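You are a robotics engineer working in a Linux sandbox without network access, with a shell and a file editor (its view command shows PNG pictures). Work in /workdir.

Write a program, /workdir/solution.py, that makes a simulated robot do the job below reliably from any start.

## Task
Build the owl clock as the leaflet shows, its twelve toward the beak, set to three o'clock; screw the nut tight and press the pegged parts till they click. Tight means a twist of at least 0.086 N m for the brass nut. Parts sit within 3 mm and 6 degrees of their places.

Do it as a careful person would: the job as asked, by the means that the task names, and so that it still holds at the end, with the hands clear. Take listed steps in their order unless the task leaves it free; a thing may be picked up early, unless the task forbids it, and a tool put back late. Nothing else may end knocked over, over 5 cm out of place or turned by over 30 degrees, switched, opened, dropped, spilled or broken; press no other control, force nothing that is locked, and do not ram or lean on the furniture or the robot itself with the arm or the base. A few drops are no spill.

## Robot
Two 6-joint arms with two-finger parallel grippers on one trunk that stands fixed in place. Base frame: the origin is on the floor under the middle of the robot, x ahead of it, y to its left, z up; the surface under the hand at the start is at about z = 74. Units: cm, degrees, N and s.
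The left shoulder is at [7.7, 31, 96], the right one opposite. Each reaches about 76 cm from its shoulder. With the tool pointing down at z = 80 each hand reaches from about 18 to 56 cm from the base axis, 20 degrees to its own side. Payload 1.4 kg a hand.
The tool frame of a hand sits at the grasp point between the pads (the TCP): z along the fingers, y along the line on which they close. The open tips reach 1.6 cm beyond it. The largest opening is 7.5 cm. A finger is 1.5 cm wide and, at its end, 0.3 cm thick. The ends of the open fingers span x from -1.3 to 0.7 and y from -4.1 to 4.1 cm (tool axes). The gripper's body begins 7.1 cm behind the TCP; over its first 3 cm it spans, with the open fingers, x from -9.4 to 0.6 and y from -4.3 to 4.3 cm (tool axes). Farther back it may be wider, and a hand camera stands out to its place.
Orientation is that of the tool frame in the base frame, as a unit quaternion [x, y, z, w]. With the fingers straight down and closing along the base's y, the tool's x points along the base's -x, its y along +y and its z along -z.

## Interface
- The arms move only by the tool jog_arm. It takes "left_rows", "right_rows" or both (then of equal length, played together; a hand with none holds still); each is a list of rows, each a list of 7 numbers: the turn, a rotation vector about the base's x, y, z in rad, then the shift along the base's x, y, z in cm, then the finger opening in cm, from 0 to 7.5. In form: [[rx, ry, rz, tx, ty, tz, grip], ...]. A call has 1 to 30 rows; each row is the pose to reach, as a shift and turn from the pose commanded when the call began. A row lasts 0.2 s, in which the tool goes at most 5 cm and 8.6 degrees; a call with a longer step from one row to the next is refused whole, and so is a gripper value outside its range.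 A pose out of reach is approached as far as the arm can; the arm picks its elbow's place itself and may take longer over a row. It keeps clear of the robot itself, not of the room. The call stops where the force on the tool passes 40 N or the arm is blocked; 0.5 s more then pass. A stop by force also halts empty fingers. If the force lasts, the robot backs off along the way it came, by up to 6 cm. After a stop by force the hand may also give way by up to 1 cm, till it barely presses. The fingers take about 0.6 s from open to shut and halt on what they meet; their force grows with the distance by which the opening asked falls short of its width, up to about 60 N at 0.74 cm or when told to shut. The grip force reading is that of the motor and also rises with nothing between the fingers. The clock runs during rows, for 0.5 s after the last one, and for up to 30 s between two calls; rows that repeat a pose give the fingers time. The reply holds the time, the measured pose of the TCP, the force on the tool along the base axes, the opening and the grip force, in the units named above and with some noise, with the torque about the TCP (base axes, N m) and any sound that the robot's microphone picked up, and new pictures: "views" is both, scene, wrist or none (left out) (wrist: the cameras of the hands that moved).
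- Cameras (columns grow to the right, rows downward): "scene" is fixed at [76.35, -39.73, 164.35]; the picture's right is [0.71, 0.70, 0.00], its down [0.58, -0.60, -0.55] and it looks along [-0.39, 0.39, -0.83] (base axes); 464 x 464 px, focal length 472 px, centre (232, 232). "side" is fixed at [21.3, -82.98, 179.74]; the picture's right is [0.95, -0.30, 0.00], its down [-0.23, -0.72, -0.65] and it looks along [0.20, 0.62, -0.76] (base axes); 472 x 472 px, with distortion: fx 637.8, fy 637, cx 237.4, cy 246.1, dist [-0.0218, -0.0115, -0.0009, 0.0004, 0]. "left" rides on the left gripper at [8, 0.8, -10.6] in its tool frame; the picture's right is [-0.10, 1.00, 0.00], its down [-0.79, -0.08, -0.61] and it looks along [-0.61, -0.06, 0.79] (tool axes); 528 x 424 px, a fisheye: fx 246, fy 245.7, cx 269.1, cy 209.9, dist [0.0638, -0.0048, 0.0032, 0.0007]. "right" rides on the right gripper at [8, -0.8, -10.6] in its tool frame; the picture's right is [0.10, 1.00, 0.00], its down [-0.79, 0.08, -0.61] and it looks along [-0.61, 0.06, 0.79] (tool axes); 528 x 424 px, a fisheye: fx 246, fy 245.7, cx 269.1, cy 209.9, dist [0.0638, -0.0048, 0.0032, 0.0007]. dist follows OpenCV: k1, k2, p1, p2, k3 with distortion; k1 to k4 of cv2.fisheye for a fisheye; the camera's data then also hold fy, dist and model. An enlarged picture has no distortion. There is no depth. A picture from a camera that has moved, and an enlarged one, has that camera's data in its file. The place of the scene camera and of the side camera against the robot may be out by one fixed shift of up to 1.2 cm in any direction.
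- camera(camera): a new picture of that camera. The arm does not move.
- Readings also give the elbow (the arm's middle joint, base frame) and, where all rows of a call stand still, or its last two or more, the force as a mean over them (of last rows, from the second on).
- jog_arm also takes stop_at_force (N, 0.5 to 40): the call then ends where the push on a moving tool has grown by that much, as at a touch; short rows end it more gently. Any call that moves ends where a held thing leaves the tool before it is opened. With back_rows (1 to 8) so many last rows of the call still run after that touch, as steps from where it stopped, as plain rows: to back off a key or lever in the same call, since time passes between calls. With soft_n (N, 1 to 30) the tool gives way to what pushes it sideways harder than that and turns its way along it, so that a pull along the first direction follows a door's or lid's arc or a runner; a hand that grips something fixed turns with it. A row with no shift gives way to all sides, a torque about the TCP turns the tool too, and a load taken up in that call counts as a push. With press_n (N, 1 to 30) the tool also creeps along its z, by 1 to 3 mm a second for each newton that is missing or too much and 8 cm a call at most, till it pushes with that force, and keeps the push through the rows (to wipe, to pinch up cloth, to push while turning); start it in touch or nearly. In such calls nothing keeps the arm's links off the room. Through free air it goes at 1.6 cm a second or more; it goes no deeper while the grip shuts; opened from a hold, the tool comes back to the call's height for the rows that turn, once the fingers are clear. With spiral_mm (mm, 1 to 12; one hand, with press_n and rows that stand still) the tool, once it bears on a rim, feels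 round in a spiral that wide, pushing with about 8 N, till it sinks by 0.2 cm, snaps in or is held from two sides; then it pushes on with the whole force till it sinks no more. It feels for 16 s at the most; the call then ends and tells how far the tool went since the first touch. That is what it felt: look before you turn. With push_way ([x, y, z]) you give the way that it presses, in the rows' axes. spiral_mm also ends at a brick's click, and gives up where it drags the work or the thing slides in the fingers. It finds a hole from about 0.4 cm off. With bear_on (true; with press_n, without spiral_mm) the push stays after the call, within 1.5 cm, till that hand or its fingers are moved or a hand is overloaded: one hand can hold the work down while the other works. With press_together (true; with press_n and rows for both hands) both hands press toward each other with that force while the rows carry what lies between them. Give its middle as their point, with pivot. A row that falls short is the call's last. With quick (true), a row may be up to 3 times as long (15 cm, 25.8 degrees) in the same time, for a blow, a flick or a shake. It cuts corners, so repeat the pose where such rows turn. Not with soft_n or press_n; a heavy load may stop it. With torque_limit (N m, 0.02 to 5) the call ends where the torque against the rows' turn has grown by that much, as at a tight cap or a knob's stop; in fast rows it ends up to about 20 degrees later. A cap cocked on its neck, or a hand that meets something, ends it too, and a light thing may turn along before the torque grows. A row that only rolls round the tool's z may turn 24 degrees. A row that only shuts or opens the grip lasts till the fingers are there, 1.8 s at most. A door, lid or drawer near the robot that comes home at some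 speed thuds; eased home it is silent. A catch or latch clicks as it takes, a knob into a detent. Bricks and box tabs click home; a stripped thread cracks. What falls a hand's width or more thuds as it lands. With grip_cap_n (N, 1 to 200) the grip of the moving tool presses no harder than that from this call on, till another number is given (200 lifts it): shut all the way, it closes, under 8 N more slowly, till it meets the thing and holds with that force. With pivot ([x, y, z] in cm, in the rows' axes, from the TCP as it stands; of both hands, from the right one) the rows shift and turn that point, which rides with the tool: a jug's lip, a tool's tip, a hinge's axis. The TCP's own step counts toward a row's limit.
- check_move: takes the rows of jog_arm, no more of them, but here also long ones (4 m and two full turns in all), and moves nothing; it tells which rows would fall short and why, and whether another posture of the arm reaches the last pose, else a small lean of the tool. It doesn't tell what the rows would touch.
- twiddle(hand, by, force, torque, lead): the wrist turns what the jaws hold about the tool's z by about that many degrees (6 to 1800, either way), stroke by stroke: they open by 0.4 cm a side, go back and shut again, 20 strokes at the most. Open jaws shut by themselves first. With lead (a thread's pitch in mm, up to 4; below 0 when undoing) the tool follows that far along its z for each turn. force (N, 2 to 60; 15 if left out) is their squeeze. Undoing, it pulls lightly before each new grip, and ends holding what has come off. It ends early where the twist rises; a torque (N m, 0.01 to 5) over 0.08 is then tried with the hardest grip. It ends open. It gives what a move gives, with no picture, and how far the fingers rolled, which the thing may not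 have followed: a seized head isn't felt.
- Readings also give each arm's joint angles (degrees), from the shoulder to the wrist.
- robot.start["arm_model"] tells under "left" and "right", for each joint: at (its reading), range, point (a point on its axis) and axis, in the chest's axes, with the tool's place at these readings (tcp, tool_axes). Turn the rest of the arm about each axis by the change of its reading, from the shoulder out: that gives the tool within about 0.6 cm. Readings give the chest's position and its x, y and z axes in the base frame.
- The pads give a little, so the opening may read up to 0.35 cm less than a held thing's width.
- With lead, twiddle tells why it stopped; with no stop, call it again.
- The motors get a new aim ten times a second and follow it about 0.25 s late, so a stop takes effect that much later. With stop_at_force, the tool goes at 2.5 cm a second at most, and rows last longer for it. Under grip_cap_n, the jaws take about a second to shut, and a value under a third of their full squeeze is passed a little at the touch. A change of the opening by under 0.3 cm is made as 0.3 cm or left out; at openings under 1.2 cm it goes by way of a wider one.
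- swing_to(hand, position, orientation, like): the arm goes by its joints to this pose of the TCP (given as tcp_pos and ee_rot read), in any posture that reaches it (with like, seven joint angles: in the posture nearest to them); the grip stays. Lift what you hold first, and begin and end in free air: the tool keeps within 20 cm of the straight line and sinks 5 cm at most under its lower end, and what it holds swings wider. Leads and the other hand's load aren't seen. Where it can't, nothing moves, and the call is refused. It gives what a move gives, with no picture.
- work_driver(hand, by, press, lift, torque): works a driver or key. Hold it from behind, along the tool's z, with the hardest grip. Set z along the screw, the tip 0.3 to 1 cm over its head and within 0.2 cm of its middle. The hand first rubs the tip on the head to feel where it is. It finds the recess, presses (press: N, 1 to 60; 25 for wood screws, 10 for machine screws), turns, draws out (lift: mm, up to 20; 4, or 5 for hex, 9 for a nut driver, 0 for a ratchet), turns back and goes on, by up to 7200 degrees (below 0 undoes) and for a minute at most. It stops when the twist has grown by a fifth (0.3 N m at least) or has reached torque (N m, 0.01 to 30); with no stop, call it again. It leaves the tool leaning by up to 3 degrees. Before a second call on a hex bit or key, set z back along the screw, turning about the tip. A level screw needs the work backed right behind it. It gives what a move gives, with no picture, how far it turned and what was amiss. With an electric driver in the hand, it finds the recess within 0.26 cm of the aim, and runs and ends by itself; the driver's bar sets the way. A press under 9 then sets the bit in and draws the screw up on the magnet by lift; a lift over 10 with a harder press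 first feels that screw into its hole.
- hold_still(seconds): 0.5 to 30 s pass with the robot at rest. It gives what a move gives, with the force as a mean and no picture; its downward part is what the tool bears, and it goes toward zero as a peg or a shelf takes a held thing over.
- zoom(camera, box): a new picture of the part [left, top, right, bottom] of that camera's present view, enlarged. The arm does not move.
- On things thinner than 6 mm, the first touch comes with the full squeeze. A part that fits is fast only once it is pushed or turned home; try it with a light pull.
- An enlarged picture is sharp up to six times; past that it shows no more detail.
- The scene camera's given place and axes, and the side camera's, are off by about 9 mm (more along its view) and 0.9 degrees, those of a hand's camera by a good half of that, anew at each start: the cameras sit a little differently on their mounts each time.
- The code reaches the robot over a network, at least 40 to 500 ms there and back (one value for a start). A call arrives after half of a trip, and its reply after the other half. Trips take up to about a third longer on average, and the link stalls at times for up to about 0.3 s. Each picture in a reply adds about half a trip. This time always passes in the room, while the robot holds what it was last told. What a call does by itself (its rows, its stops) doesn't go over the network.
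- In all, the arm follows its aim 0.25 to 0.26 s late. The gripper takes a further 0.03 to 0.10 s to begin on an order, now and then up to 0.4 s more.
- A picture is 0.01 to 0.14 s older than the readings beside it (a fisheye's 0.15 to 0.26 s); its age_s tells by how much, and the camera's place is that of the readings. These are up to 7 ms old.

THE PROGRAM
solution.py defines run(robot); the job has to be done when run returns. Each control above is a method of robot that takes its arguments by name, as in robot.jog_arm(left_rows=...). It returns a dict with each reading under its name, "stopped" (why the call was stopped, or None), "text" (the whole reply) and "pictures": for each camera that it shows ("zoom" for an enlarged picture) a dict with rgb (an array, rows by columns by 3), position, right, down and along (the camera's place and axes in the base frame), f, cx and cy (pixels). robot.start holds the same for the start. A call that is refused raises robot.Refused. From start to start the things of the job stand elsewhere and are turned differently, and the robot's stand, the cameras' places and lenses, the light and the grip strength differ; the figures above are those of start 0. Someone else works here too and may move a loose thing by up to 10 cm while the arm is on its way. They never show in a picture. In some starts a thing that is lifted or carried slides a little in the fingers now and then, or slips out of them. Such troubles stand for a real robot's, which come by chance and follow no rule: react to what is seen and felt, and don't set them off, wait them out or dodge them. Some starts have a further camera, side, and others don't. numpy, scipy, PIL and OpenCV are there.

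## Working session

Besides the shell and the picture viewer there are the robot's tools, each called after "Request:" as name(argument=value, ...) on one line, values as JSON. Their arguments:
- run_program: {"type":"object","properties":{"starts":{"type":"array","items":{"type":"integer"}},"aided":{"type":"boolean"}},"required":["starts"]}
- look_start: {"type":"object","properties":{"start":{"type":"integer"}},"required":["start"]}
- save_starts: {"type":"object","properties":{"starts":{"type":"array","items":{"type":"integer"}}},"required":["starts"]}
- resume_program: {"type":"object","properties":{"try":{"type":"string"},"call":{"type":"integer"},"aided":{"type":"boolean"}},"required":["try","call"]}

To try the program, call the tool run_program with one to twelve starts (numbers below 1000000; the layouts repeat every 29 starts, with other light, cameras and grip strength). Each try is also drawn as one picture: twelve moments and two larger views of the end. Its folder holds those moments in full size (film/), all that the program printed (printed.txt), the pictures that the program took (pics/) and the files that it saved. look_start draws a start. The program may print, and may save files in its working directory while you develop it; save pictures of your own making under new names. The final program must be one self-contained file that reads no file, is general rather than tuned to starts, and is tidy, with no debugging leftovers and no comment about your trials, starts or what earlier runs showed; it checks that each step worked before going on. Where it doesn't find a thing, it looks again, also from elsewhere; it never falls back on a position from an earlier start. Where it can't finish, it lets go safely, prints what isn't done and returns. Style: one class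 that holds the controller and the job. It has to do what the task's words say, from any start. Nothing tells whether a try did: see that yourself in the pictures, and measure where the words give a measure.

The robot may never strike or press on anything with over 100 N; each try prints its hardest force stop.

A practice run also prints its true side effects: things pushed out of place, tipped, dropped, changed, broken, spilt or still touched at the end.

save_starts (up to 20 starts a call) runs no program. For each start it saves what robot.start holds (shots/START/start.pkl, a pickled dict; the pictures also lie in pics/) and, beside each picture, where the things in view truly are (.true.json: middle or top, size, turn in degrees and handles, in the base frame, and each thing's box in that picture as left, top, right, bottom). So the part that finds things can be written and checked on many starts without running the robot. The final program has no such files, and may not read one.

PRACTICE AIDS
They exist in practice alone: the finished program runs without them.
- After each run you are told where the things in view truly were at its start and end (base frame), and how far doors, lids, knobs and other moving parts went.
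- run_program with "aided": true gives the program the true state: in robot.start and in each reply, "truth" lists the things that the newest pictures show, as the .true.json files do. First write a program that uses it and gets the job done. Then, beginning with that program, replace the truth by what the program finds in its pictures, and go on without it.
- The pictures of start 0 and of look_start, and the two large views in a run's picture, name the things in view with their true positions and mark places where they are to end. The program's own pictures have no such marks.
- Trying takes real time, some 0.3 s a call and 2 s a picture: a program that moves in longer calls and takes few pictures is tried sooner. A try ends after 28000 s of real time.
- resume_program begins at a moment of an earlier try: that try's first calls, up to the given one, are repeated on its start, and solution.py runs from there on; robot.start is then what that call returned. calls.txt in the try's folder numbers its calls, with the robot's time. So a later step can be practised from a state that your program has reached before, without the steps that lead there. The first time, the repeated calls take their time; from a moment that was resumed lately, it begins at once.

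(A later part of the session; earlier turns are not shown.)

Request:
run_program(starts=[15,16,17,18,19,20,21,22])

```text
start 15: the program ran to its end; ended at 4519 s after 1418 calls; force stops 0; side effects: none; picture: runs/045_start15/film.png
truly, at the start (base frame, cm): owl board middle [39.0, 10.0, 75.4], turned -90.0 degrees; clock face middle [50.0, 55.0, 74.7], turned -172.0 degrees; eye disc middle [24.9, -20.5, 74.4], turned 58.0 degrees; eye disc middle [42.8, -26.9, 74.4], turned 51.0 degrees; clock movement middle [25.6, 30.4, 76.6], turned 18.0 degrees; brass nut middle [24.0, 51.8, 74.4], turned -171.0 degrees; hour hand middle [32.4, 51.2, 74.4], turned 97.0 degrees; minute hand middle [45.6, 31.7, 74.4], turned -148.0 degrees; centre cap middle [60.1, 40.8, 74.5], turned -106.0 degrees; owl wing middle [48.6, -13.8, 74.4], turned -131.0 degrees; owl pupil middle [40.4, -5.3, 74.7], turned -14.0 degrees; owl foot middle [30.6, -5.8, 74.5], turned -127.0 degrees; owl wing middle [34.0, -20.8, 74.4], turned 3.0 degrees; owl pupil middle [61.4, -21.0, 74.7], turned -167.0 degrees; owl foot middle [35.9, -35.0, 74.5], turned 144.0 degrees; owl beak middle [24.0, -34.1, 74.6], turned 31.0 degrees
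truly, at the end (base frame, cm): owl board middle [38.9, 10.0, 75.4], turned -90.0 degrees; clock face middle [50.0, 55.0, 74.7], turned -172.0 degrees; eye disc middle [24.9, -20.5, 74.4], turned 58.0 degrees; eye disc middle [42.8, -26.9, 74.4], turned 51.0 degrees; clock movement middle [25.6, 30.4, 76.6], turned 18.0 degrees; brass nut middle [24.0, 51.8, 74.4], turned -171.0 degrees; hour hand middle [32.4, 51.2, 74.4], turned 97.0 degrees; minute hand middle [45.6, 31.7, 74.4], turned -148.0 degrees; centre cap middle [60.1, 40.8, 74.5], turned -106.0 degrees; owl wing middle [34.9, 18.8, 75.7], turned -90.0 degrees; owl pupil middle [40.4, -5.3, 74.7], turned -14.0 degrees; owl foot middle [26.5, 6.6, 75.7], turned -90.0 degrees; owl wing middle [34.9, 1.2, 75.7], turned -90.0 degrees; owl pupil middle [61.4, -21.0, 74.7], turned -167.0 degrees; owl foot middle [26.5, 13.4, 75.7], turned -91.0 degrees; owl beak middle [21.0, -34.6, 75.4], turned 19.0 degrees
Setback: the beak has not kept up with the fingertips.
Giving up: the beak cannot be put in its place. Not done: beak, eye, eye, pupil, pupil, movement, face, nut, hour, minute, cap.

start 16: the program ran to its end; ended at 1557 s after 754 calls; force stops 0; side effects: none; picture: runs/045_start16/film.png
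truly, at the start (base frame, cm): owl board middle [42.8, -1.0, 75.4], turned -94.0 degrees; clock face middle [56.6, 22.7, 74.7], turned -97.0 degrees; eye disc middle [48.7, -25.6, 74.4], turned 173.0 degrees; eye disc middle [30.1, -41.5, 74.4], turned -44.0 degrees; clock movement middle [37.0, 28.6, 76.6], turned 12.0 degrees; brass nut middle [30.4, 34.4, 74.4], turned -108.0 degrees; hour hand middle [55.6, 46.7, 74.4], turned 94.0 degrees; minute hand middle [37.2, 35.9, 74.4], turned -85.0 degrees; centre cap middle [45.3, 19.3, 74.5], turned 117.0 degrees; owl wing middle [60.8, -23.2, 74.4], turned -9.0 degrees; owl pupil middle [29.6, -28.9, 74.7], turned 143.0 degrees; owl foot middle [46.1, -33.3, 74.5], turned 37.0 degrees; owl wing middle [73.1, -21.9, 74.4], turned 84.0 degrees; owl pupil middle [36.0, -24.2, 74.7], turned -46.0 degrees; owl foot middle [51.2, -18.8, 74.5], turned 35.0 degrees; owl beak middle [29.7, -17.7, 74.6], turned -92.0 degrees
truly, at the end (base frame, cm): owl board middle [44.4, 4.8, 75.4], turned -98.0 degrees; clock face middle [40.4, 5.3, 77.5], turned -97.0 degrees; eye disc middle [52.3, 7.3, 75.7], turned -134.0 degrees; eye disc middle [51.4, 0.2, 75.7], turned -99.0 degrees; clock movement middle [41.1, 5.2, 77.8], turned -98.0 degrees; brass nut middle [40.4, 5.3, 77.6], turned -80.0 degrees; hour hand middle [40.3, 4.0, 78.5], turned -98.0 degrees; minute hand middle [42.5, 5.0, 79.4], turned -97.0 degrees; centre cap middle [40.4, 5.3, 80.4], turned 17.0 degrees; owl wing middle [39.2, -3.4, 75.7], turned -98.0 degrees; owl pupil middle [51.4, 0.2, 76.8], turned 119.0 degrees; owl foot middle [32.5, 9.8, 75.7], turned -97.0 degrees; owl wing middle [41.5, 14.0, 75.7], turned -97.0 degrees; owl pupil middle [52.3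, 7.4, 76.8], turned -11.0 degrees; owl foot middle [31.6, 3.1, 75.7], turned -97.0 degrees; owl beak middle [48.2, 4.3, 75.8], turned -97.0 degrees
Setback: the fingers have missed the wing.
Setback: the fingers have missed the face.
Setback: the face lies a little elsewhere.
Setback: the fingers have missed the face.
Setback: the fingers have missed the face.
Setback: the face lies a little elsewhere.
The owl clock is built.

start 17: the program ran to its end; ended at 1447 s after 781 calls; force stops 0; side effects: none; picture: runs/045_start17/film.png
truly, at the start (base frame, cm): owl board middle [46.4, 11.7, 75.4], turned -91.0 degrees; clock face middle [46.3, 38.4, 74.7], turned -40.0 degrees; eye disc middle [44.9, -6.9, 74.4], turned -174.0 degrees; eye disc middle [34.2, -26.6, 74.4], turned -69.0 degrees; clock movement middle [29.3, 29.3, 76.6], turned 97.0 degrees; brass nut middle [30.5, 52.3, 74.4], turned 57.0 degrees; hour hand middle [31.8, 46.7, 74.4], turned -90.0 degrees; minute hand middle [27.7, 37.7, 74.4], turned 150.0 degrees; centre cap middle [53.8, 51.2, 74.5], turned -87.0 degrees; owl wing middle [52.4, -14.3, 74.4], turned -92.0 degrees; owl pupil middle [47.5, -38.9, 74.7], turned 170.0 degrees; owl foot middle [27.6, 14.1, 74.5], turned -61.0 degrees; owl wing middle [38.0, -14.8, 74.4], turned 82.0 degrees; owl pupil middle [27.1, -0.1, 74.7], turned 171.0 degrees; owl foot middle [32.9, -5.6, 74.5], turned 158.0 degrees; owl beak middle [45.1, -28.9, 74.6], turned 123.0 degrees
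truly, at the end (base frame, cm): owl board middle [46.4, 11.6, 75.4], turned -91.0 degrees; clock face middle [42.5, 11.7, 77.5], turned -91.0 degrees; eye disc middle [54.0, 7.9, 75.7], turned -160.0 degrees; eye disc middle [54.0, 15.1, 75.7], turned 123.0 degrees; clock movement middle [43.2, 11.7, 77.8], turned -91.0 degrees; brass nut middle [42.5, 11.7, 77.6], turned 73.0 degrees; hour hand middle [42.5, 10.4, 78.5], turned -91.0 degrees; minute hand middle [44.6, 11.7, 79.4], turned -91.0 degrees; centre cap middle [42.5, 11.7, 80.4], turned 165.0 degrees; owl wing middle [42.2, 2.9, 75.7], turned -91.0 degrees; owl pupil middle [54.0, 15.1, 76.8], turned -145.0 degrees; owl foot middle [34.1, 15.3, 75.7], turned -91.0 degrees; owl wing middle [42.5, 20.5, 75.7], turned -91.0 degrees; owl pupil middle [53.9, 7.9, 76.8], turned -139.0 degrees; owl foot middle [34.0, 8.5, 75.7], turned -91.0 degrees; owl beak middle [50.3, 11.6, 75.8], turned -92.0 degrees
The owl clock is built.

start 18: the program ran to its end; ended at 1687 s after 798 calls; force stops 0; side effects: none; picture: runs/045_start18/film.png
truly, at the start (base frame, cm): owl board middle [41.8, 17.7, 75.4], turned -88.0 degrees; clock face middle [47.4, 44.3, 74.7], turned 4.0 degrees; eye disc middle [63.4, -0.3, 74.4], turned 76.0 degrees; eye disc middle [64.3, -14.5, 74.4], turned -152.0 degrees; clock movement middle [29.7, 59.7, 76.6], turned -8.0 degrees; brass nut middle [60.7, 44.1, 74.4], turned -114.0 degrees; hour hand middle [36.4, 46.5, 74.4], turned -172.0 degrees; minute hand middle [37.5, 35.0, 74.4], turned 89.0 degrees; centre cap middle [50.6, 56.6, 74.5], turned 12.0 degrees; owl wing middle [48.9, -2.4, 74.4], turned -89.0 degrees; owl pupil middle [42.3,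 -10.6, 74.7], turned 6.0 degrees; owl foot middle [44.2, -26.9, 74.5], turned 113.0 degrees; owl wing middle [30.4, -13.9, 74.4], turned -170.0 degrees; owl pupil middle [63.9, 17.2, 74.7], turned 67.0 degrees; owl foot middle [55.6, -11.2, 74.5], turned 172.0 degrees; owl beak middle [49.7, -8.0, 74.6], turned 24.0 degrees
truly, at the end (base frame, cm): owl board middle [42.6, 17.4, 75.4], turned -86.0 degrees; clock face middle [38.7, 17.2, 77.5], turned -87.0 degrees; eye disc middle [49.8, 21.6, 75.7], turned 127.0 degrees; eye disc middle [50.3, 14.4, 75.7], turned 62.0 degrees; clock movement middle [39.3, 17.2, 77.8], turned -86.0 degrees; brass nut middle [38.6, 17.1, 77.6], turned -113.0 degrees; hour hand middle [38.7, 15.8, 78.5], turned -86.0 degrees; minute hand middle [40.7, 17.3, 79.4], turned -87.0 degrees; centre cap middle [38.6, 17.1, 80.4], turned 91.0 degrees; owl wing middle [37.9, 25.9, 75.7], turned -86.0 degrees; owl pupil middle [50.3, 14.4, 76.8], turned -35.0 degrees; owl foot middle [30.4, 13.2, 75.7], turned -87.0 degrees; owl wing middle [39.1, 8.4, 75.7], turned -86.0 degrees; owl pupil middle [49.8, 21.5, 76.8], turned -16.0 degrees; owl foot middle [29.9, 19.9, 75.7], turned -86.0 degrees; owl beak middle [46.4, 17.7, 75.8], turned -86.0 degrees
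Setback: the face has not gone onto its peg.
The owl clock is built.

start 19: the program ran to its end; ended at 1020 s after 512 calls; force stops 0; side effects: none; picture: runs/045_start19/film.png
truly, at the start (base frame, cm): owl board middle [52.8, 16.4, 75.4], turned -4.0 degrees; clock face middle [60.4, 49.2, 74.7], turned 72.0 degrees; eye disc middle [72.5, 14.9, 74.4], turned 1.0 degrees; eye disc middle [40.5, -20.2, 74.4], turned -66.0 degrees; clock movement middle [39.8, 38.3, 76.6], turned -93.0 degrees; brass nut middle [46.3, 36.7, 74.4], turned 13.0 degrees; hour hand middle [43.2, 49.4, 74.4], turned -99.0 degrees; minute hand middle [75.1, 46.7, 74.4], turned -15.0 degrees; centre cap middle [46.2, 56.3, 74.5], turned 85.0 degrees; owl wing middle [65.1, -17.4, 74.4], turned 168.0 degrees; owl pupil middle [72.7, -4.9, 74.7], turned 98.0 degrees; owl foot middle [54.6, -15.9, 74.5], turned 29.0 degrees; owl wing middle [62.1, -6.0, 74.4], turned 115.0 degrees; owl pupil middle [39.4, -7.7, 74.7], turned -6.0 degrees; owl foot middle [56.7, -28.8, 74.5], turned 134.0 degrees; owl beak middle [45.0, -5.8, 74.6], turned 116.0 degrees
truly, at the end (base frame, cm): owl board middle [48.9, 17.6, 75.4], turned -30.0 degrees; clock face middle [60.4, 49.2, 74.7], turned 72.0 degrees; eye disc middle [49.5, 25.9, 75.7], turned -88.0 degrees; eye disc middle [55.8, 22.3, 75.7], turned 9.0 degrees; clock movement middle [39.8, 38.3, 76.6], turned -93.0 degrees; brass nut middle [46.3, 36.7, 74.4], turned 13.0 degrees; hour hand middle [43.2, 49.4, 74.4], turned -99.0 degrees; minute hand middle [75.1, 46.7, 74.4], turned -15.0 degrees; centre cap middle [46.2, 56.3, 74.5], turned 85.0 degrees; owl wing middle [39.2, 18.5, 75.7], turned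 -30.0 degrees; owl pupil middle [72.7, -4.9, 74.7], turned 98.0 degrees; owl foot middle [45.6, 5.1, 75.7], turned -30.0 degrees; owl wing middle [54.5, 9.7, 75.7], turned -30.0 degrees; owl pupil middle [55.8, 22.3, 76.8], turned 41.0 degrees; owl foot middle [39.7, 8.5, 75.7], turned -31.0 degrees; owl beak middle [50.8, 20.9, 75.8], turned -30.0 degrees
Setback: the pupil is hard to get at.
Setback: the pupil is hard to get at.
Setback: the pupil is hard to get at.
Setback: the pupil is hard to get at.
Setback: the pupil is hard to get at.
Setback: the pupil is hard to get at.
Setback: the pupil is hard to get at.
Setback: the pupil is hard to get at.
Setback: the pupil is hard to get at.
Setback: the pupil is hard to get at.
Setback: the pupil is hard to get at.
Setback: the pupil is hard to get at.
Setback: the pupil is hard to get at.
Setback: the pupil is hard to get at.
Setback: the pupil is hard to get at.
Setback: the pupil is hard to get at.
Setback: the pupil is hard to get at.
Setback: the pupil is hard to get at.
Setback: the pupil is hard to get at.
Setback: the pupil is hard to get at.
Setback: the pupil is hard to get at.
Setback: the pupil is hard to get at.
Setback: the pupil is hard to get at.
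Setback: the pupil is hard to get at.
Setback: the pupil is hard to get at.
Giving up: the pupil cannot be put in its place. Not done: pupil, movement, face, nut, hour, minute, cap.

start 20: the program ran to its end; ended at 1658 s after 718 calls; force stops 0; side effects: none; picture: runs/045_start20/film.png
truly, at the start (base frame, cm): owl board middle [43.8, 18.9, 75.4], turned -89.0 degrees; clock face middle [53.9, 41.2, 74.7], turned -116.0 degrees; eye disc middle [53.9, -15.2, 74.4], turned -72.0 degrees; eye disc middle [44.7, -8.1, 74.4], turned -118.0 degrees; clock movement middle [35.3, 36.6, 76.6], turned 33.0 degrees; brass nut middle [54.1, 69.7, 74.4], turned -129.0 degrees; hour hand middle [44.9, 64.3, 74.4], turned -132.0 degrees; minute hand middle [33.9, 46.1, 74.4], turned 33.0 degrees; centre cap middle [33.0, 66.9, 74.5], turned -19.0 degrees; owl wing middle [61.9, 3.5, 74.4], turned 178.0 degrees; owl pupil middle [31.0, -10.9, 74.7], turned 154.0 degrees; owl foot middle [30.5, -5.4, 74.5], turned -77.0 degrees; owl wing middle [49.0, -28.5, 74.4], turned -99.0 degrees; owl pupil middle [33.7, 0.6, 74.7], turned -80.0 degrees; owl foot middle [64.1, -8.5, 74.5], turned 27.0 degrees; owl beak middle [44.1, -17.2, 74.6], turned 21.0 degrees
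truly, at the end (base frame, cm): owl board middle [44.2, 18.7, 75.4], turned -89.0 degrees; clock face middle [40.2, 18.7, 77.5], turned -90.0 degrees; eye disc middle [51.7, 22.5, 75.7], turned -160.0 degrees; eye disc middle [51.8, 15.3, 75.7], turned -161.0 degrees; clock movement middle [41.0, 18.7, 77.8], turned -89.0 degrees; brass nut middle [40.3, 18.7, 77.6], turned 177.0 degrees; hour hand middle [40.3, 17.3, 78.5], turned -89.0 degrees; minute hand middle [42.4, 18.7, 79.4], turned -89.0 degrees; centre cap middle [40.3, 18.7, 80.4], turned -46.0 degrees; owl wing middle [40.0, 27.5, 75.7], turned -89.0 degrees; owl pupil middle [51.8, 15.3, 76.8], turned 20.0 degrees; owl foot middle [31.9, 15.1, 75.7], turned -88.0 degrees; owl wing middle [40.3, 9.9, 75.7], turned -89.0 degrees; owl pupil middle [51.7, 22.5, 76.8], turned -165.0 degrees; owl foot middle [31.7, 21.9, 75.7], turned -89.0 degrees; owl beak middle [48.0, 18.8, 75.8], turned -89.0 degrees
The owl clock is built.

start 21: the program ran to its end; ended at 2245 s after 991 calls; force stops 0; side effects: none; picture: runs/045_start21/film.png
truly, at the start (base frame, cm): owl board middle [55.8, 9.9, 75.4], turned -91.0 degrees; clock face middle [47.8, 33.8, 74.7], turned 41.0 degrees; eye disc middle [56.6, -23.9, 74.4], turned 92.0 degrees; eye disc middle [35.9, -31.7, 74.4], turned -171.0 degrees; clock movement middle [67.9, 40.3, 76.6], turned 115.0 degrees; brass nut middle [32.7, 16.4, 74.4], turned -115.0 degrees; hour hand middle [33.7, 27.0, 74.4], turned 18.0 degrees; minute hand middle [37.9, 54.2, 74.4], turned -92.0 degrees; centre cap middle [60.9, 30.4, 74.5], turned -68.0 degrees; owl wing middle [68.5, -12.4, 74.4], turned -87.0 degrees; owl pupil middle [49.1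, -35.7, 74.7], turned -135.0 degrees; owl foot middle [33.0, -5.5, 74.5], turned 168.0 degrees; owl wing middle [69.8, -25.1, 74.4], turned -4.0 degrees; owl pupil middle [35.6, 0.8, 74.7], turned -141.0 degrees; owl foot middle [46.0, -29.4, 74.5], turned -88.0 degrees; owl beak middle [48.5, -13.8, 74.6], turned -1.0 degrees
truly, at the end (base frame, cm): owl board middle [53.5, 2.5, 75.4], turned -66.0 degrees; clock face middle [49.9, 0.9, 77.5], turned -68.0 degrees; eye disc middle [59.0, 8.8, 75.7], turned 101.0 degrees; eye disc middle [61.9, 2.2, 75.7], turned -131.0 degrees; clock movement middle [50.6, 1.2, 77.8], turned -66.0 degrees; brass nut middle [49.9, 0.9, 77.6], turned -130.0 degrees; hour hand middle [50.5, -0.3, 78.5], turned -66.0 degrees; minute hand middle [51.8, 1.7, 79.4], turned -66.0 degrees; centre cap middle [49.9, 0.9, 80.4], turned -106.0 degrees; owl wing middle [53.4, -7.2, 75.7], turned -66.0 degrees; owl pupil middle [59.0, 8.8, 76.8], turned -83.0 degrees; owl foot middle [43.6, -5.6, 75.7], turned -67.0 degrees; owl wing middle [46.3, 8.9, 75.7], turned -66.0 degrees; owl pupil middle [61.9, 2.2, 76.8], turned -58.0 degrees; owl foot middle [40.8, 0.6, 75.7], turned -67.0 degrees; owl beak middle [57.0, 4.0, 75.8], turned -66.0 degrees
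Setback: the beak has not gone onto its peg.
Setback: the pupil has not gone onto its peg.
The owl clock is built.

start 22: the program ran to its end; ended at 1812 s after 803 calls; force stops 0; side effects: none; picture: runs/045_start22/film.png
truly, at the start (base frame, cm): owl board middle [38.7, 9.8, 75.4], turned -91.0 degrees; clock face middle [45.7, 34.9, 74.7], turned 149.0 degrees; eye disc middle [49.2, -10.1, 74.4], turned 165.0 degrees; eye disc middle [27.4, -8.9, 74.4], turned 88.0 degrees; clock movement middle [27.5, 58.5, 76.6], turned 94.0 degrees; brass nut middle [21.7, 31.9, 74.4], turned -171.0 degrees; hour hand middle [31.7, 27.5, 74.4], turned -24.0 degrees; minute hand middle [25.2, 38.3, 74.4], turned 54.0 degrees; centre cap middle [51.2, 53.5, 74.5], turned 47.0 degrees; owl wing middle [37.3, -17.6, 74.4], turned -171.0 degrees; owl pupil middle [46.2, -17.6, 74.7], turned -144.0 degrees; owl foot middle [47.0, -27.8, 74.5], turned 72.0 degrees; owl wing middle [41.2, -38.3, 74.4], turned 86.0 degrees; owl pupil middle [27.7, -27.2, 74.7], turned -54.0 degrees; owl foot middle [32.3, -35.6, 74.5], turned 162.0 degrees; owl beak middle [37.7, -8.6, 74.6], turned -89.0 degrees
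truly, at the end (base frame, cm): owl board middle [38.7, 9.8, 75.4], turned -91.0 degrees; clock face middle [34.8, 9.8, 77.5], turned -92.0 degrees; eye disc middle [46.2, 13.2, 75.7], turned 180.0 degrees; eye disc middle [46.1, 6.0, 75.7], turned 88.0 degrees; clock movement middle [35.4, 9.8, 77.8], turned -91.0 degrees; brass nut middle [21.7, 31.9, 74.4], turned -171.0 degrees; hour hand middle [31.7, 27.5, 74.4], turned -24.0 degrees; minute hand middle [25.2, 38.3, 74.4], turned 54.0 degrees; centre cap middle [51.2, 53.5, 74.5], turned 47.0 degrees; owl wing middle [34.4, 1.0, 75.7], turned -91.0 degrees; owl pupil middle [46.3, 13.2, 76.8], turned 92.0 degrees; owl foot middle [26.2, 6.6, 75.7], turned -92.0 degrees; owl wing middle [34.8, 18.6, 75.7], turned -91.0 degrees; owl pupil middle [46.1, 6.0, 76.8], turned -66.0 degrees; owl foot middle [26.3, 13.4, 75.7], turned -91.0 degrees; owl beak middle [42.5, 9.7, 75.8], turned -92.0 degrees
Setback: the foot is not where it was.
Setback: the movement does not find its peg.
Setback: the nut is hard to get at.
Setback: the nut is hard to get at.
Setback: the nut is hard to get at.
Setback: the nut is hard to get at.
Setback: the nut is hard to get at.
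Setback: the nut is hard to get at.
Setback: the nut is hard to get at.
Setback: the nut is hard to get at.
Setback: the nut is hard to get at.
Setback: the nut is hard to get at.
Setback: the nut is hard to get at.
Setback: the nut is hard to get at.
Setback: the nut is hard to get at.
Setback: the nut is hard to get at.
Setback: the nut is hard to get at.
Setback: the nut is hard to get at.
Setback: the nut is hard to get at.
Setback: the nut is hard to get at.
Setback: the nut is hard to get at.
Setback: the nut is hard to get at.
Setback: the nut is hard to get at.
Setback: the nut is hard to get at.
Setback: the nut is hard to get at.
Setback: the nut is hard to get at.
Setback: the nut is hard to get at.
Giving up: the nut cannot be put in its place. Not done: nut, hour, minute, cap.
```

View /workdir/runs/045_start15/film.png

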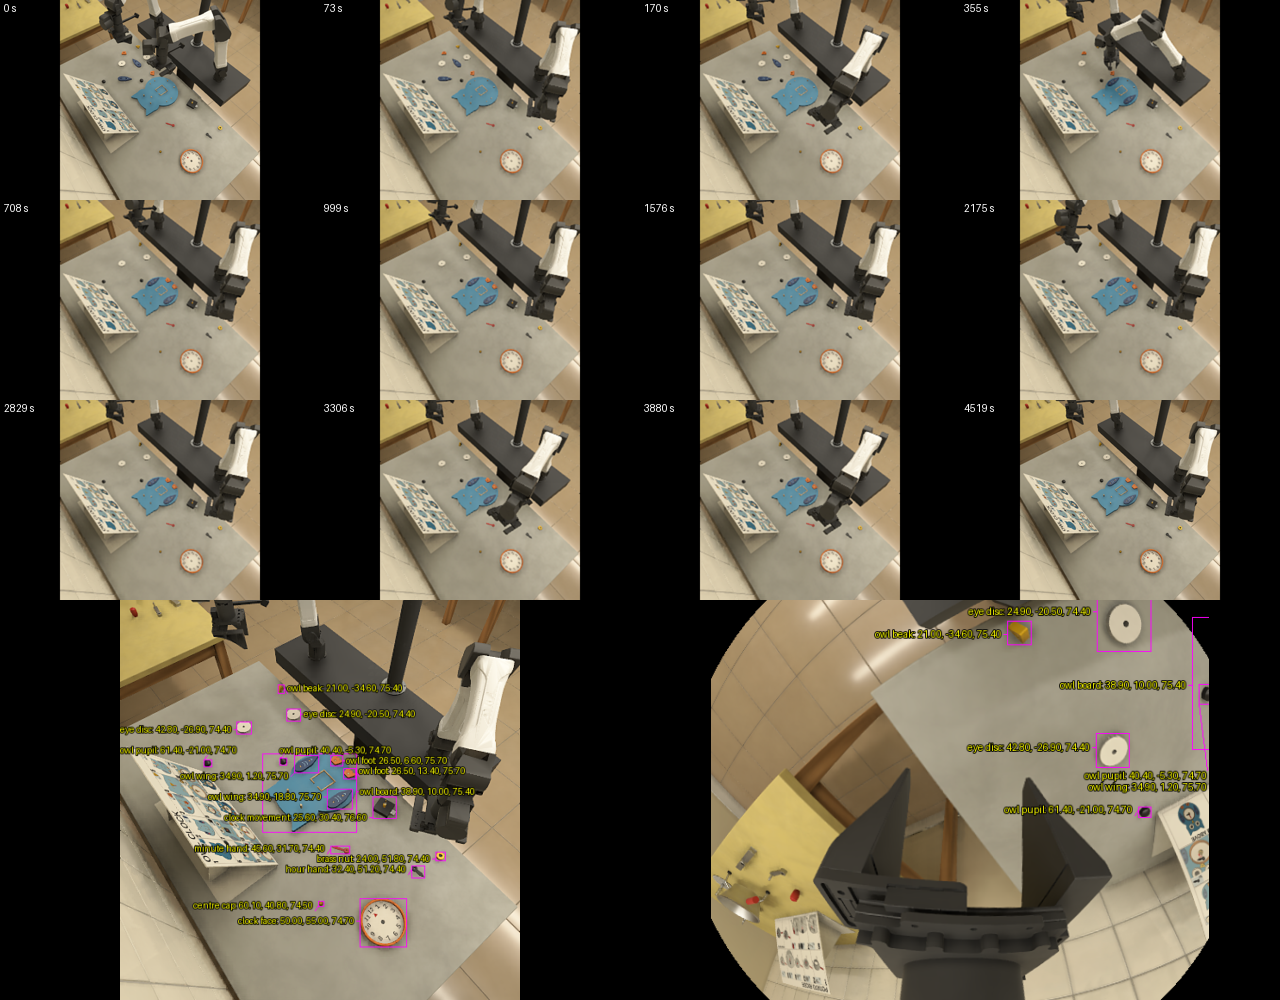

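View /workdir/runs/045_start22/film.png

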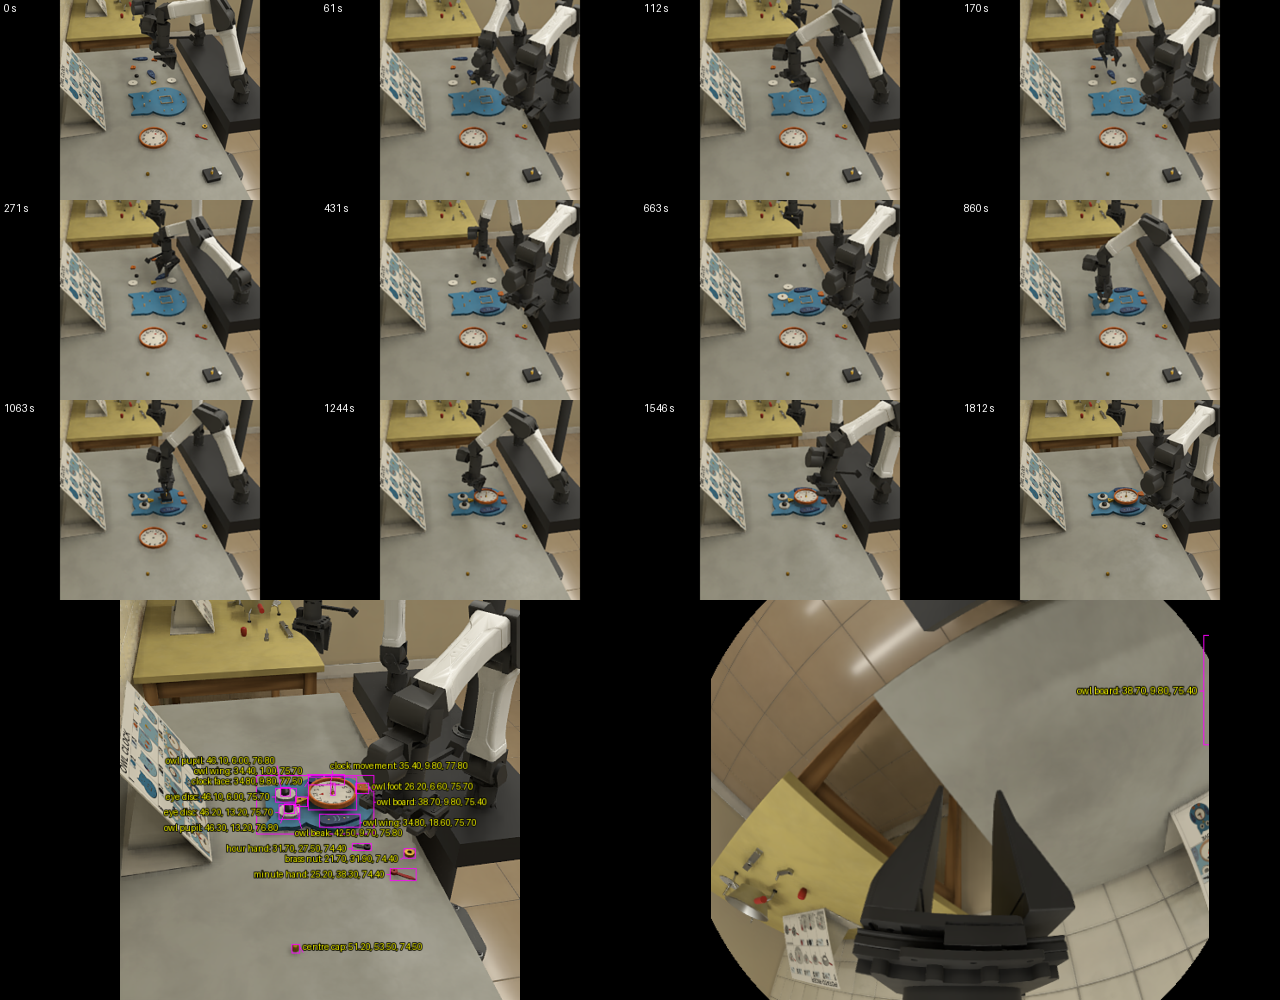

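View /workdir/runs/045_start19/film.png

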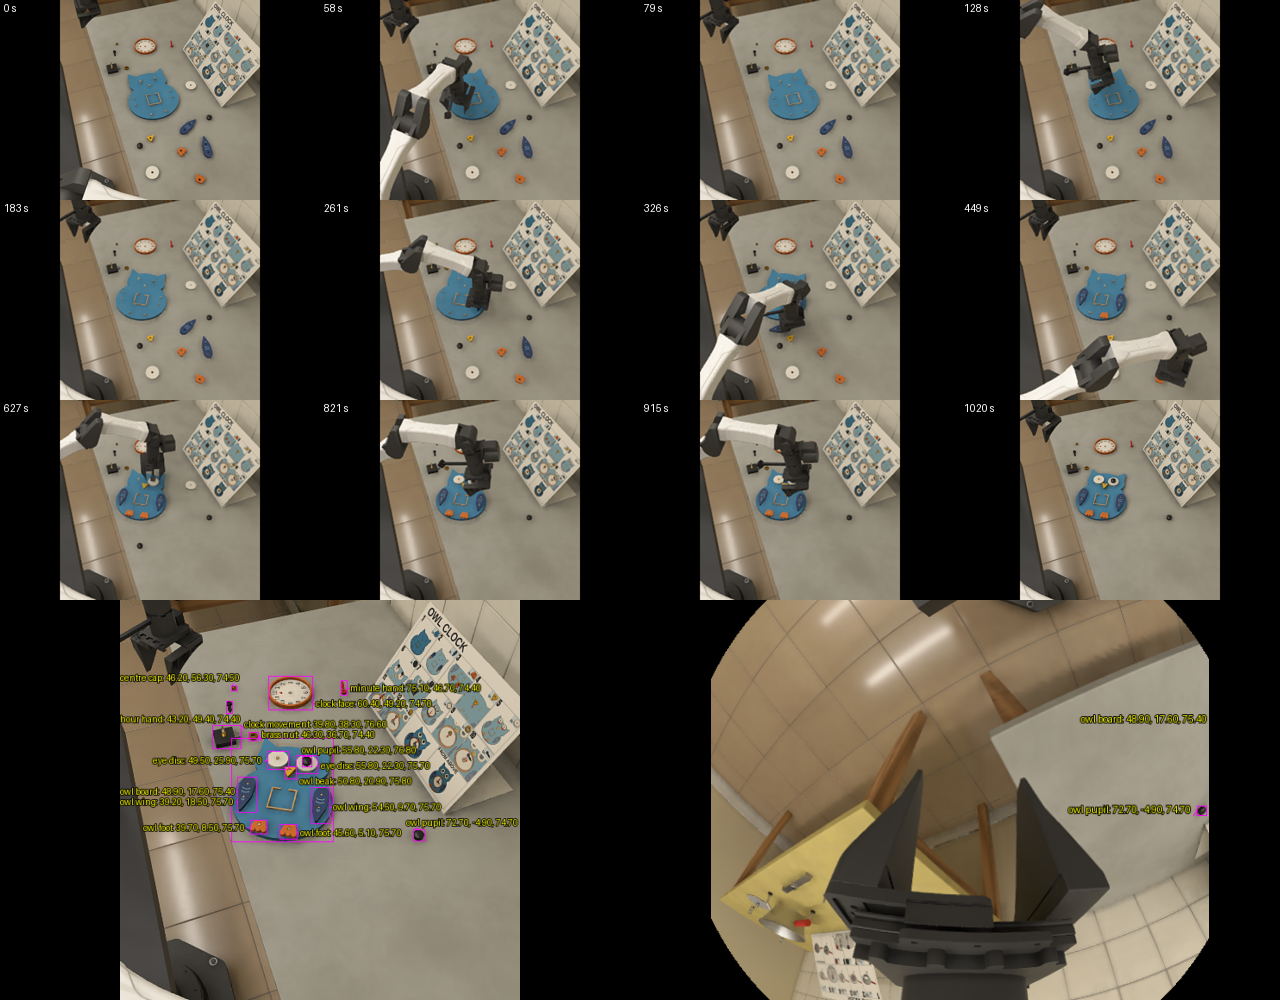

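```bash
cd /workdir && sed -n 866,945p final.py
```

```text
        """Where the fingers truly are, or would be at the readings q."""
        errors = (self.state if state is None else state)[arm.errors]
        q = arm.q if q is None else q
        chain = forward((0, 0, 0), q + self.bending(errors, q, arm.pull))
        return nudge(nudge(pose(arm.shoulder), errors[BASE]) @ chain, errors[SEAT])

    def camera(self, arm, state=None):
        return self.tool(arm, state) @ arm.mount

    def solve(self, arm, T, pull=0.):
        """The readings at which the fingers truly are at T (one pose or many), and the reach to spare."""
        errors = self.state[arm.errors]
        base, seat = nudge(pose(arm.shoulder), errors[BASE]), nudge(np.eye(4), errors[SEAT])
        bent, spare = backward(np.zeros(3), inverse(base) @ T @ inverse(seat))
        return bent - self.bending(errors, bent, pull), spare

    def joints_for(self, arm, T, pull=0.):
        return self.solve(arm, T, pull)[0]

    def room(self, arm, T):
        """How freely the arm reaches T (one pose or many): 1 or more is ample, below 0 is not at all."""
        q, spare = self.solve(arm, T)
        to_limits = np.minimum(q - arm.limits[0], arm.limits[1] - q).min(-1)
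        balls = (T[..., None, :3, 3] + BALL_MIDDLES @ np.swapaxes(T[..., :3, :3], -1, -2) - arm.shoulder)[..., ::2]
        to_stand = (np.linalg.norm(np.maximum(balls - STAND_EDGE, 0), axis=-1) - BALL_RADII).min(-1)
        return np.min([(spare - .3) / 3, (to_limits - 3 * DEG) / (12 * DEG), (to_stand - .8) / 3], axis=0)

    def note_joints(self, arm, q):
        keep = np.exp(-np.abs(q - arm.q).sum() / (40 * DEG))
        wander = arm.errors[WANDER]
        self.state[wander] *= keep
        self.spread[wander] *= keep
        self.spread[:, wander] *= keep
        self.spread[wander, wander] += (1 - keep ** 2) * ARM_SPREAD[WANDER] ** 2
        arm.pull = np.clip(arm.pull + (q - arm.q) / PLAY, -1, 1)
        arm.q = q

    def listen(self, reply):
        self.clicked |= any(line.startswith('heard') and ('snap' in line or 'click' in line)
                            for line in reply['text'].splitlines())
        return reply

    def note(self, reply):
        """Takes in the readings of a reply; the TCP's place sharpens the rounded joint angles."""
        self.reply = self.listen(reply)
        for arm in self.arms:
            q = self.joint_angles(arm.hand, reply[arm.hand + '_joint angles'])
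            places = np.array([forward(arm.shoulder, q + change)[:3, 3] for change in PROBES])
            slope = (places[1:] - places[0]).T / TINY
            miss = reply[arm.hand + '_tcp_pos'] - places[0]
            self.note_joints(arm, q + slope.T @ np.linalg.solve(slope @ slope.T + 100 * np.eye(3), miss))
            arm.gap = reply[arm.hand + '_finger_gap']
        return reply

    # -------------------------------------------------------------- moving

    @staticmethod
    def check_hold(arm):
        if arm.holds and arm.gap < arm.holds.width - .35:
            raise InterruptedError(f'the {arm.holds.kind} has left the fingers')

    def play(self, arm, aims, pressing=False, **options):
        """Commands the poses one a row, with rows put in where a step is too long."""
        rows = []
        for before, aim in zip([arm.aim] + aims, aims):
            step = step_between(before, aim)
            count = int(max(np.linalg.norm(step[:3]) / 4.8, np.linalg.norm(step[3:]) / (8.3 * DEG))) + 1
            rows += [nudge(before, step * k / count) for k in range(1, count + 1)]
        for first in range(0, len(rows), 30):
            batch = rows[first:first + 30]
            numbers = [[*turn_of(aim @ inverse(arm.aim)), *(aim - arm.aim)[:3, 3], arm.grip] for aim in batch]
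            reply = self.robot.jog_arm(**{arm.hand + '_rows': np.array(numbers).tolist()}, **options)
            arm.aim = batch[-1]
            self.note(reply)
            short_row = re.search(r'out of reach.*?row (\d+)', reply['text'])
            self.cut_short = bool(reply['stopped']) or 'out of reach' in reply['text']
            if self.cut_short:
                still_pressing = pressing and short_row and not reply['stopped']
                arm.aim = batch[int(short_row[1]) - 1] if still_pressing else forward(arm.shoulder, arm.q)
                arm.anchored = False
```

```bash
cd /workdir
cat lay.py; ls shots | tr '\n' ' '; ls runs/045_start19 runs/045_start19/pics | head -30; cat build.py; cat ed.py
```

```text
import json,os,glob,numpy as np
from shapes import *
def layout(n):
    D=[]
    for f in sorted(glob.glob(f'shots/{n}/pics/*.true.json')):
        t=json.load(open(f));t=t if isinstance(t,list) else t.get('things',t)
        for o in t:
            if o['name'] in NAMES and not any(d['name']==o['name'] and np.allclose(d['centre'],o['centre'],atol=.2) for d in D):D.append(o)
    return D
if __name__=='__main__':
  for n in range(15):
    D=layout(n);s=pickle.load(open(f'shots/{n}/start.pkl','rb'))
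    print(n,len(D),' '.join(f"{NAMES[o['name']][:4]}({o['centre'][0]:.0f},{o['centre'][1]:.0f},{o['yaw']:.0f})" for o in sorted(D,key=lambda o:list(NAMES).index(o['name']))),np.round(s['left_tcp_pos']),np.round(s['right_tcp_pos']))
0 1 10 11 12 13 14 2 3 4 5 6 7 8 9 runs/045_start19:
calls.txt
film
film.png
pics
printed.txt
solution.py

runs/045_start19/pics:
000_left.json
000_left.png
000_right.json
000_right.png
000_scene.json
000_scene.png
000_side.json
000_side.png
007_right.json
007_right.png
009_zoom.json
009_zoom.png
011_zoom.json
011_zoom.png
013_right.json
013_right.png
016_right.json
016_right.png
018_right.json
018_right.png
021_right.json
"""build.py: src/*.py -> final.py without log()/note() statements; reports unused and unknown names, long lines"""
import ast,glob,builtins,symtable,re
s=''.join(open(f).read() for f in sorted(glob.glob('/workdir/src/*.py')));L=s.splitlines(True);drop=set()
for n in ast.walk(ast.parse(s)):
    if isinstance(n,ast.Expr) and isinstance(n.value,ast.Call) and isinstance(n.value.func,ast.Name) and n.value.func.id in('log','note'):
        drop|=set(range(n.lineno-1,n.end_lineno))
s=''.join(l for i,l in enumerate(L) if i not in drop).rstrip('\n')+'\n'
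open('/workdir/final.py','w').write(s);T=ast.parse(s)
ns={};exec(compile(s,'final','exec'),ns)
loads={n.id for n in ast.walk(T) if isinstance(n,ast.Name) and isinstance(n.ctx,ast.Load)};attrs={n.attr for n in ast.walk(T) if isinstance(n,ast.Attribute) and isinstance(n.ctx,ast.Load)}
print('unused globals',[k for k in ns if k not in loads and k not in('__builtins__','__doc__','run')])
def walk(t):
    for y in t.get_symbols():
        if y.is_global() and y.is_referenced() and y.get_name() not in ns and not hasattr(builtins,y.get_name()) and t.get_name()!='top':print('UNKNOWN',t.get_name(),y.get_name())
    for c in t.get_children():walk(c)
walk(symtable.symtable(s,'final','exec'))
C=ns['OwlClockBuilder']
for f in ast.walk(T):
    if isinstance(f,ast.FunctionDef):
        if f.name in vars(C) and f.name not in attrs and f.name!='__init__':print('unused method',f.name)
        ld={n.id for n in ast.walk(f) if isinstance(n,ast.Name) and isinstance(n.ctx,ast.Load)}
        st={n.id for n in ast.walk(f) if isinstance(n,ast.Name) and isinstance(n.ctx,ast.Store)}|{a.arg for a in f.args.args}
        if st-ld-{'_'}:print('unused in',f.name,st-ld-{'_'})
own={n.attr for n in ast.walk(T) if isinstance(n,ast.Attribute) and isinstance(n.value,ast.Name) and n.value.id=='self' and isinstance(n.ctx,ast.Store)}
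for n in ast.walk(T):
    if isinstance(n,ast.Attribute) and isinstance(n.value,ast.Name) and n.value.id=='self' and n.attr not in own and not hasattr(C,n.attr):print('NO ATTRIBUTE',n.attr,n.lineno)
print('lines',s.count('\n'),'long',[(i+1,len(l)) for i,l in enumerate(s.splitlines()) if len(l)>120])
def sub(p,*pairs):
    s=open(p).read()
    for a,b in pairs:
        assert a in s,(p,a)
        s=s.replace(a,b,1)
    open(p,'w').write(s)
def between(p,a,b,new):
    s=open(p).read();i=s.index(a);k=s.index(b,i) if b else len(s)
    open(p,'w').write(s[:i]+new+s[k:])
```

Request:
save_starts(starts=[15,16,17,18,19,20,21,22,44,48,51,77,106,135,164,80,109])

```text
shots/15: start.pkl, pics/000_scene.true.json, pics/000_right.true.json, pics/000_left.true.json, pics/000_side.true.json
shots/16: start.pkl, pics/000_scene.true.json, pics/000_right.true.json, pics/000_left.true.json, pics/000_side.true.json
shots/17: start.pkl, pics/000_scene.true.json, pics/000_right.true.json, pics/000_left.true.json, pics/000_side.true.json
shots/18: start.pkl, pics/000_scene.true.json, pics/000_right.true.json, pics/000_left.true.json, pics/000_side.true.json
shots/19: start.pkl, pics/000_scene.true.json, pics/000_right.true.json, pics/000_left.true.json, pics/000_side.true.json
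shots/20: start.pkl, pics/000_scene.true.json, pics/000_right.true.json, pics/000_left.true.json, pics/000_side.true.json
shots/21: start.pkl, pics/000_scene.true.json, pics/000_right.true.json, pics/000_left.true.json, pics/000_side.true.json
shots/22: start.pkl, pics/000_scene.true.json, pics/000_right.true.json, pics/000_left.true.json, pics/000_side.true.json
shots/44: start.pkl, pics/000_scene.true.json, pics/000_right.true.json, pics/000_left.true.json, pics/000_side.true.json
shots/48: start.pkl, pics/000_scene.true.json, pics/000_right.true.json, pics/000_left.true.json, pics/000_side.true.json
shots/51: start.pkl, pics/000_scene.true.json, pics/000_right.true.json, pics/000_left.true.json, pics/000_side.true.json
shots/77: start.pkl, pics/000_scene.true.json, pics/000_right.true.json, pics/000_left.true.json, pics/000_side.true.json
shots/106: start.pkl, pics/000_scene.true.json, pics/000_right.true.json, pics/000_left.true.json, pics/000_side.true.json
shots/135: start.pkl, pics/000_scene.true.json, pics/000_right.true.json, pics/000_left.true.json, pics/000_side.true.json
shots/164: start.pkl, pics/000_scene.true.json, pics/000_right.true.json, pics/000_left.true.json, pics/000_side.true.json
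shots/80: start.pkl, pics/000_scene.true.json, pics/000_right.true.json, pics/000_left.true.json, pics/000_side.true.json
shots/109: start.pkl, pics/000_scene.true.json, pics/000_right.true.json, pics/000_left.true.json, pics/000_side.true.json
```

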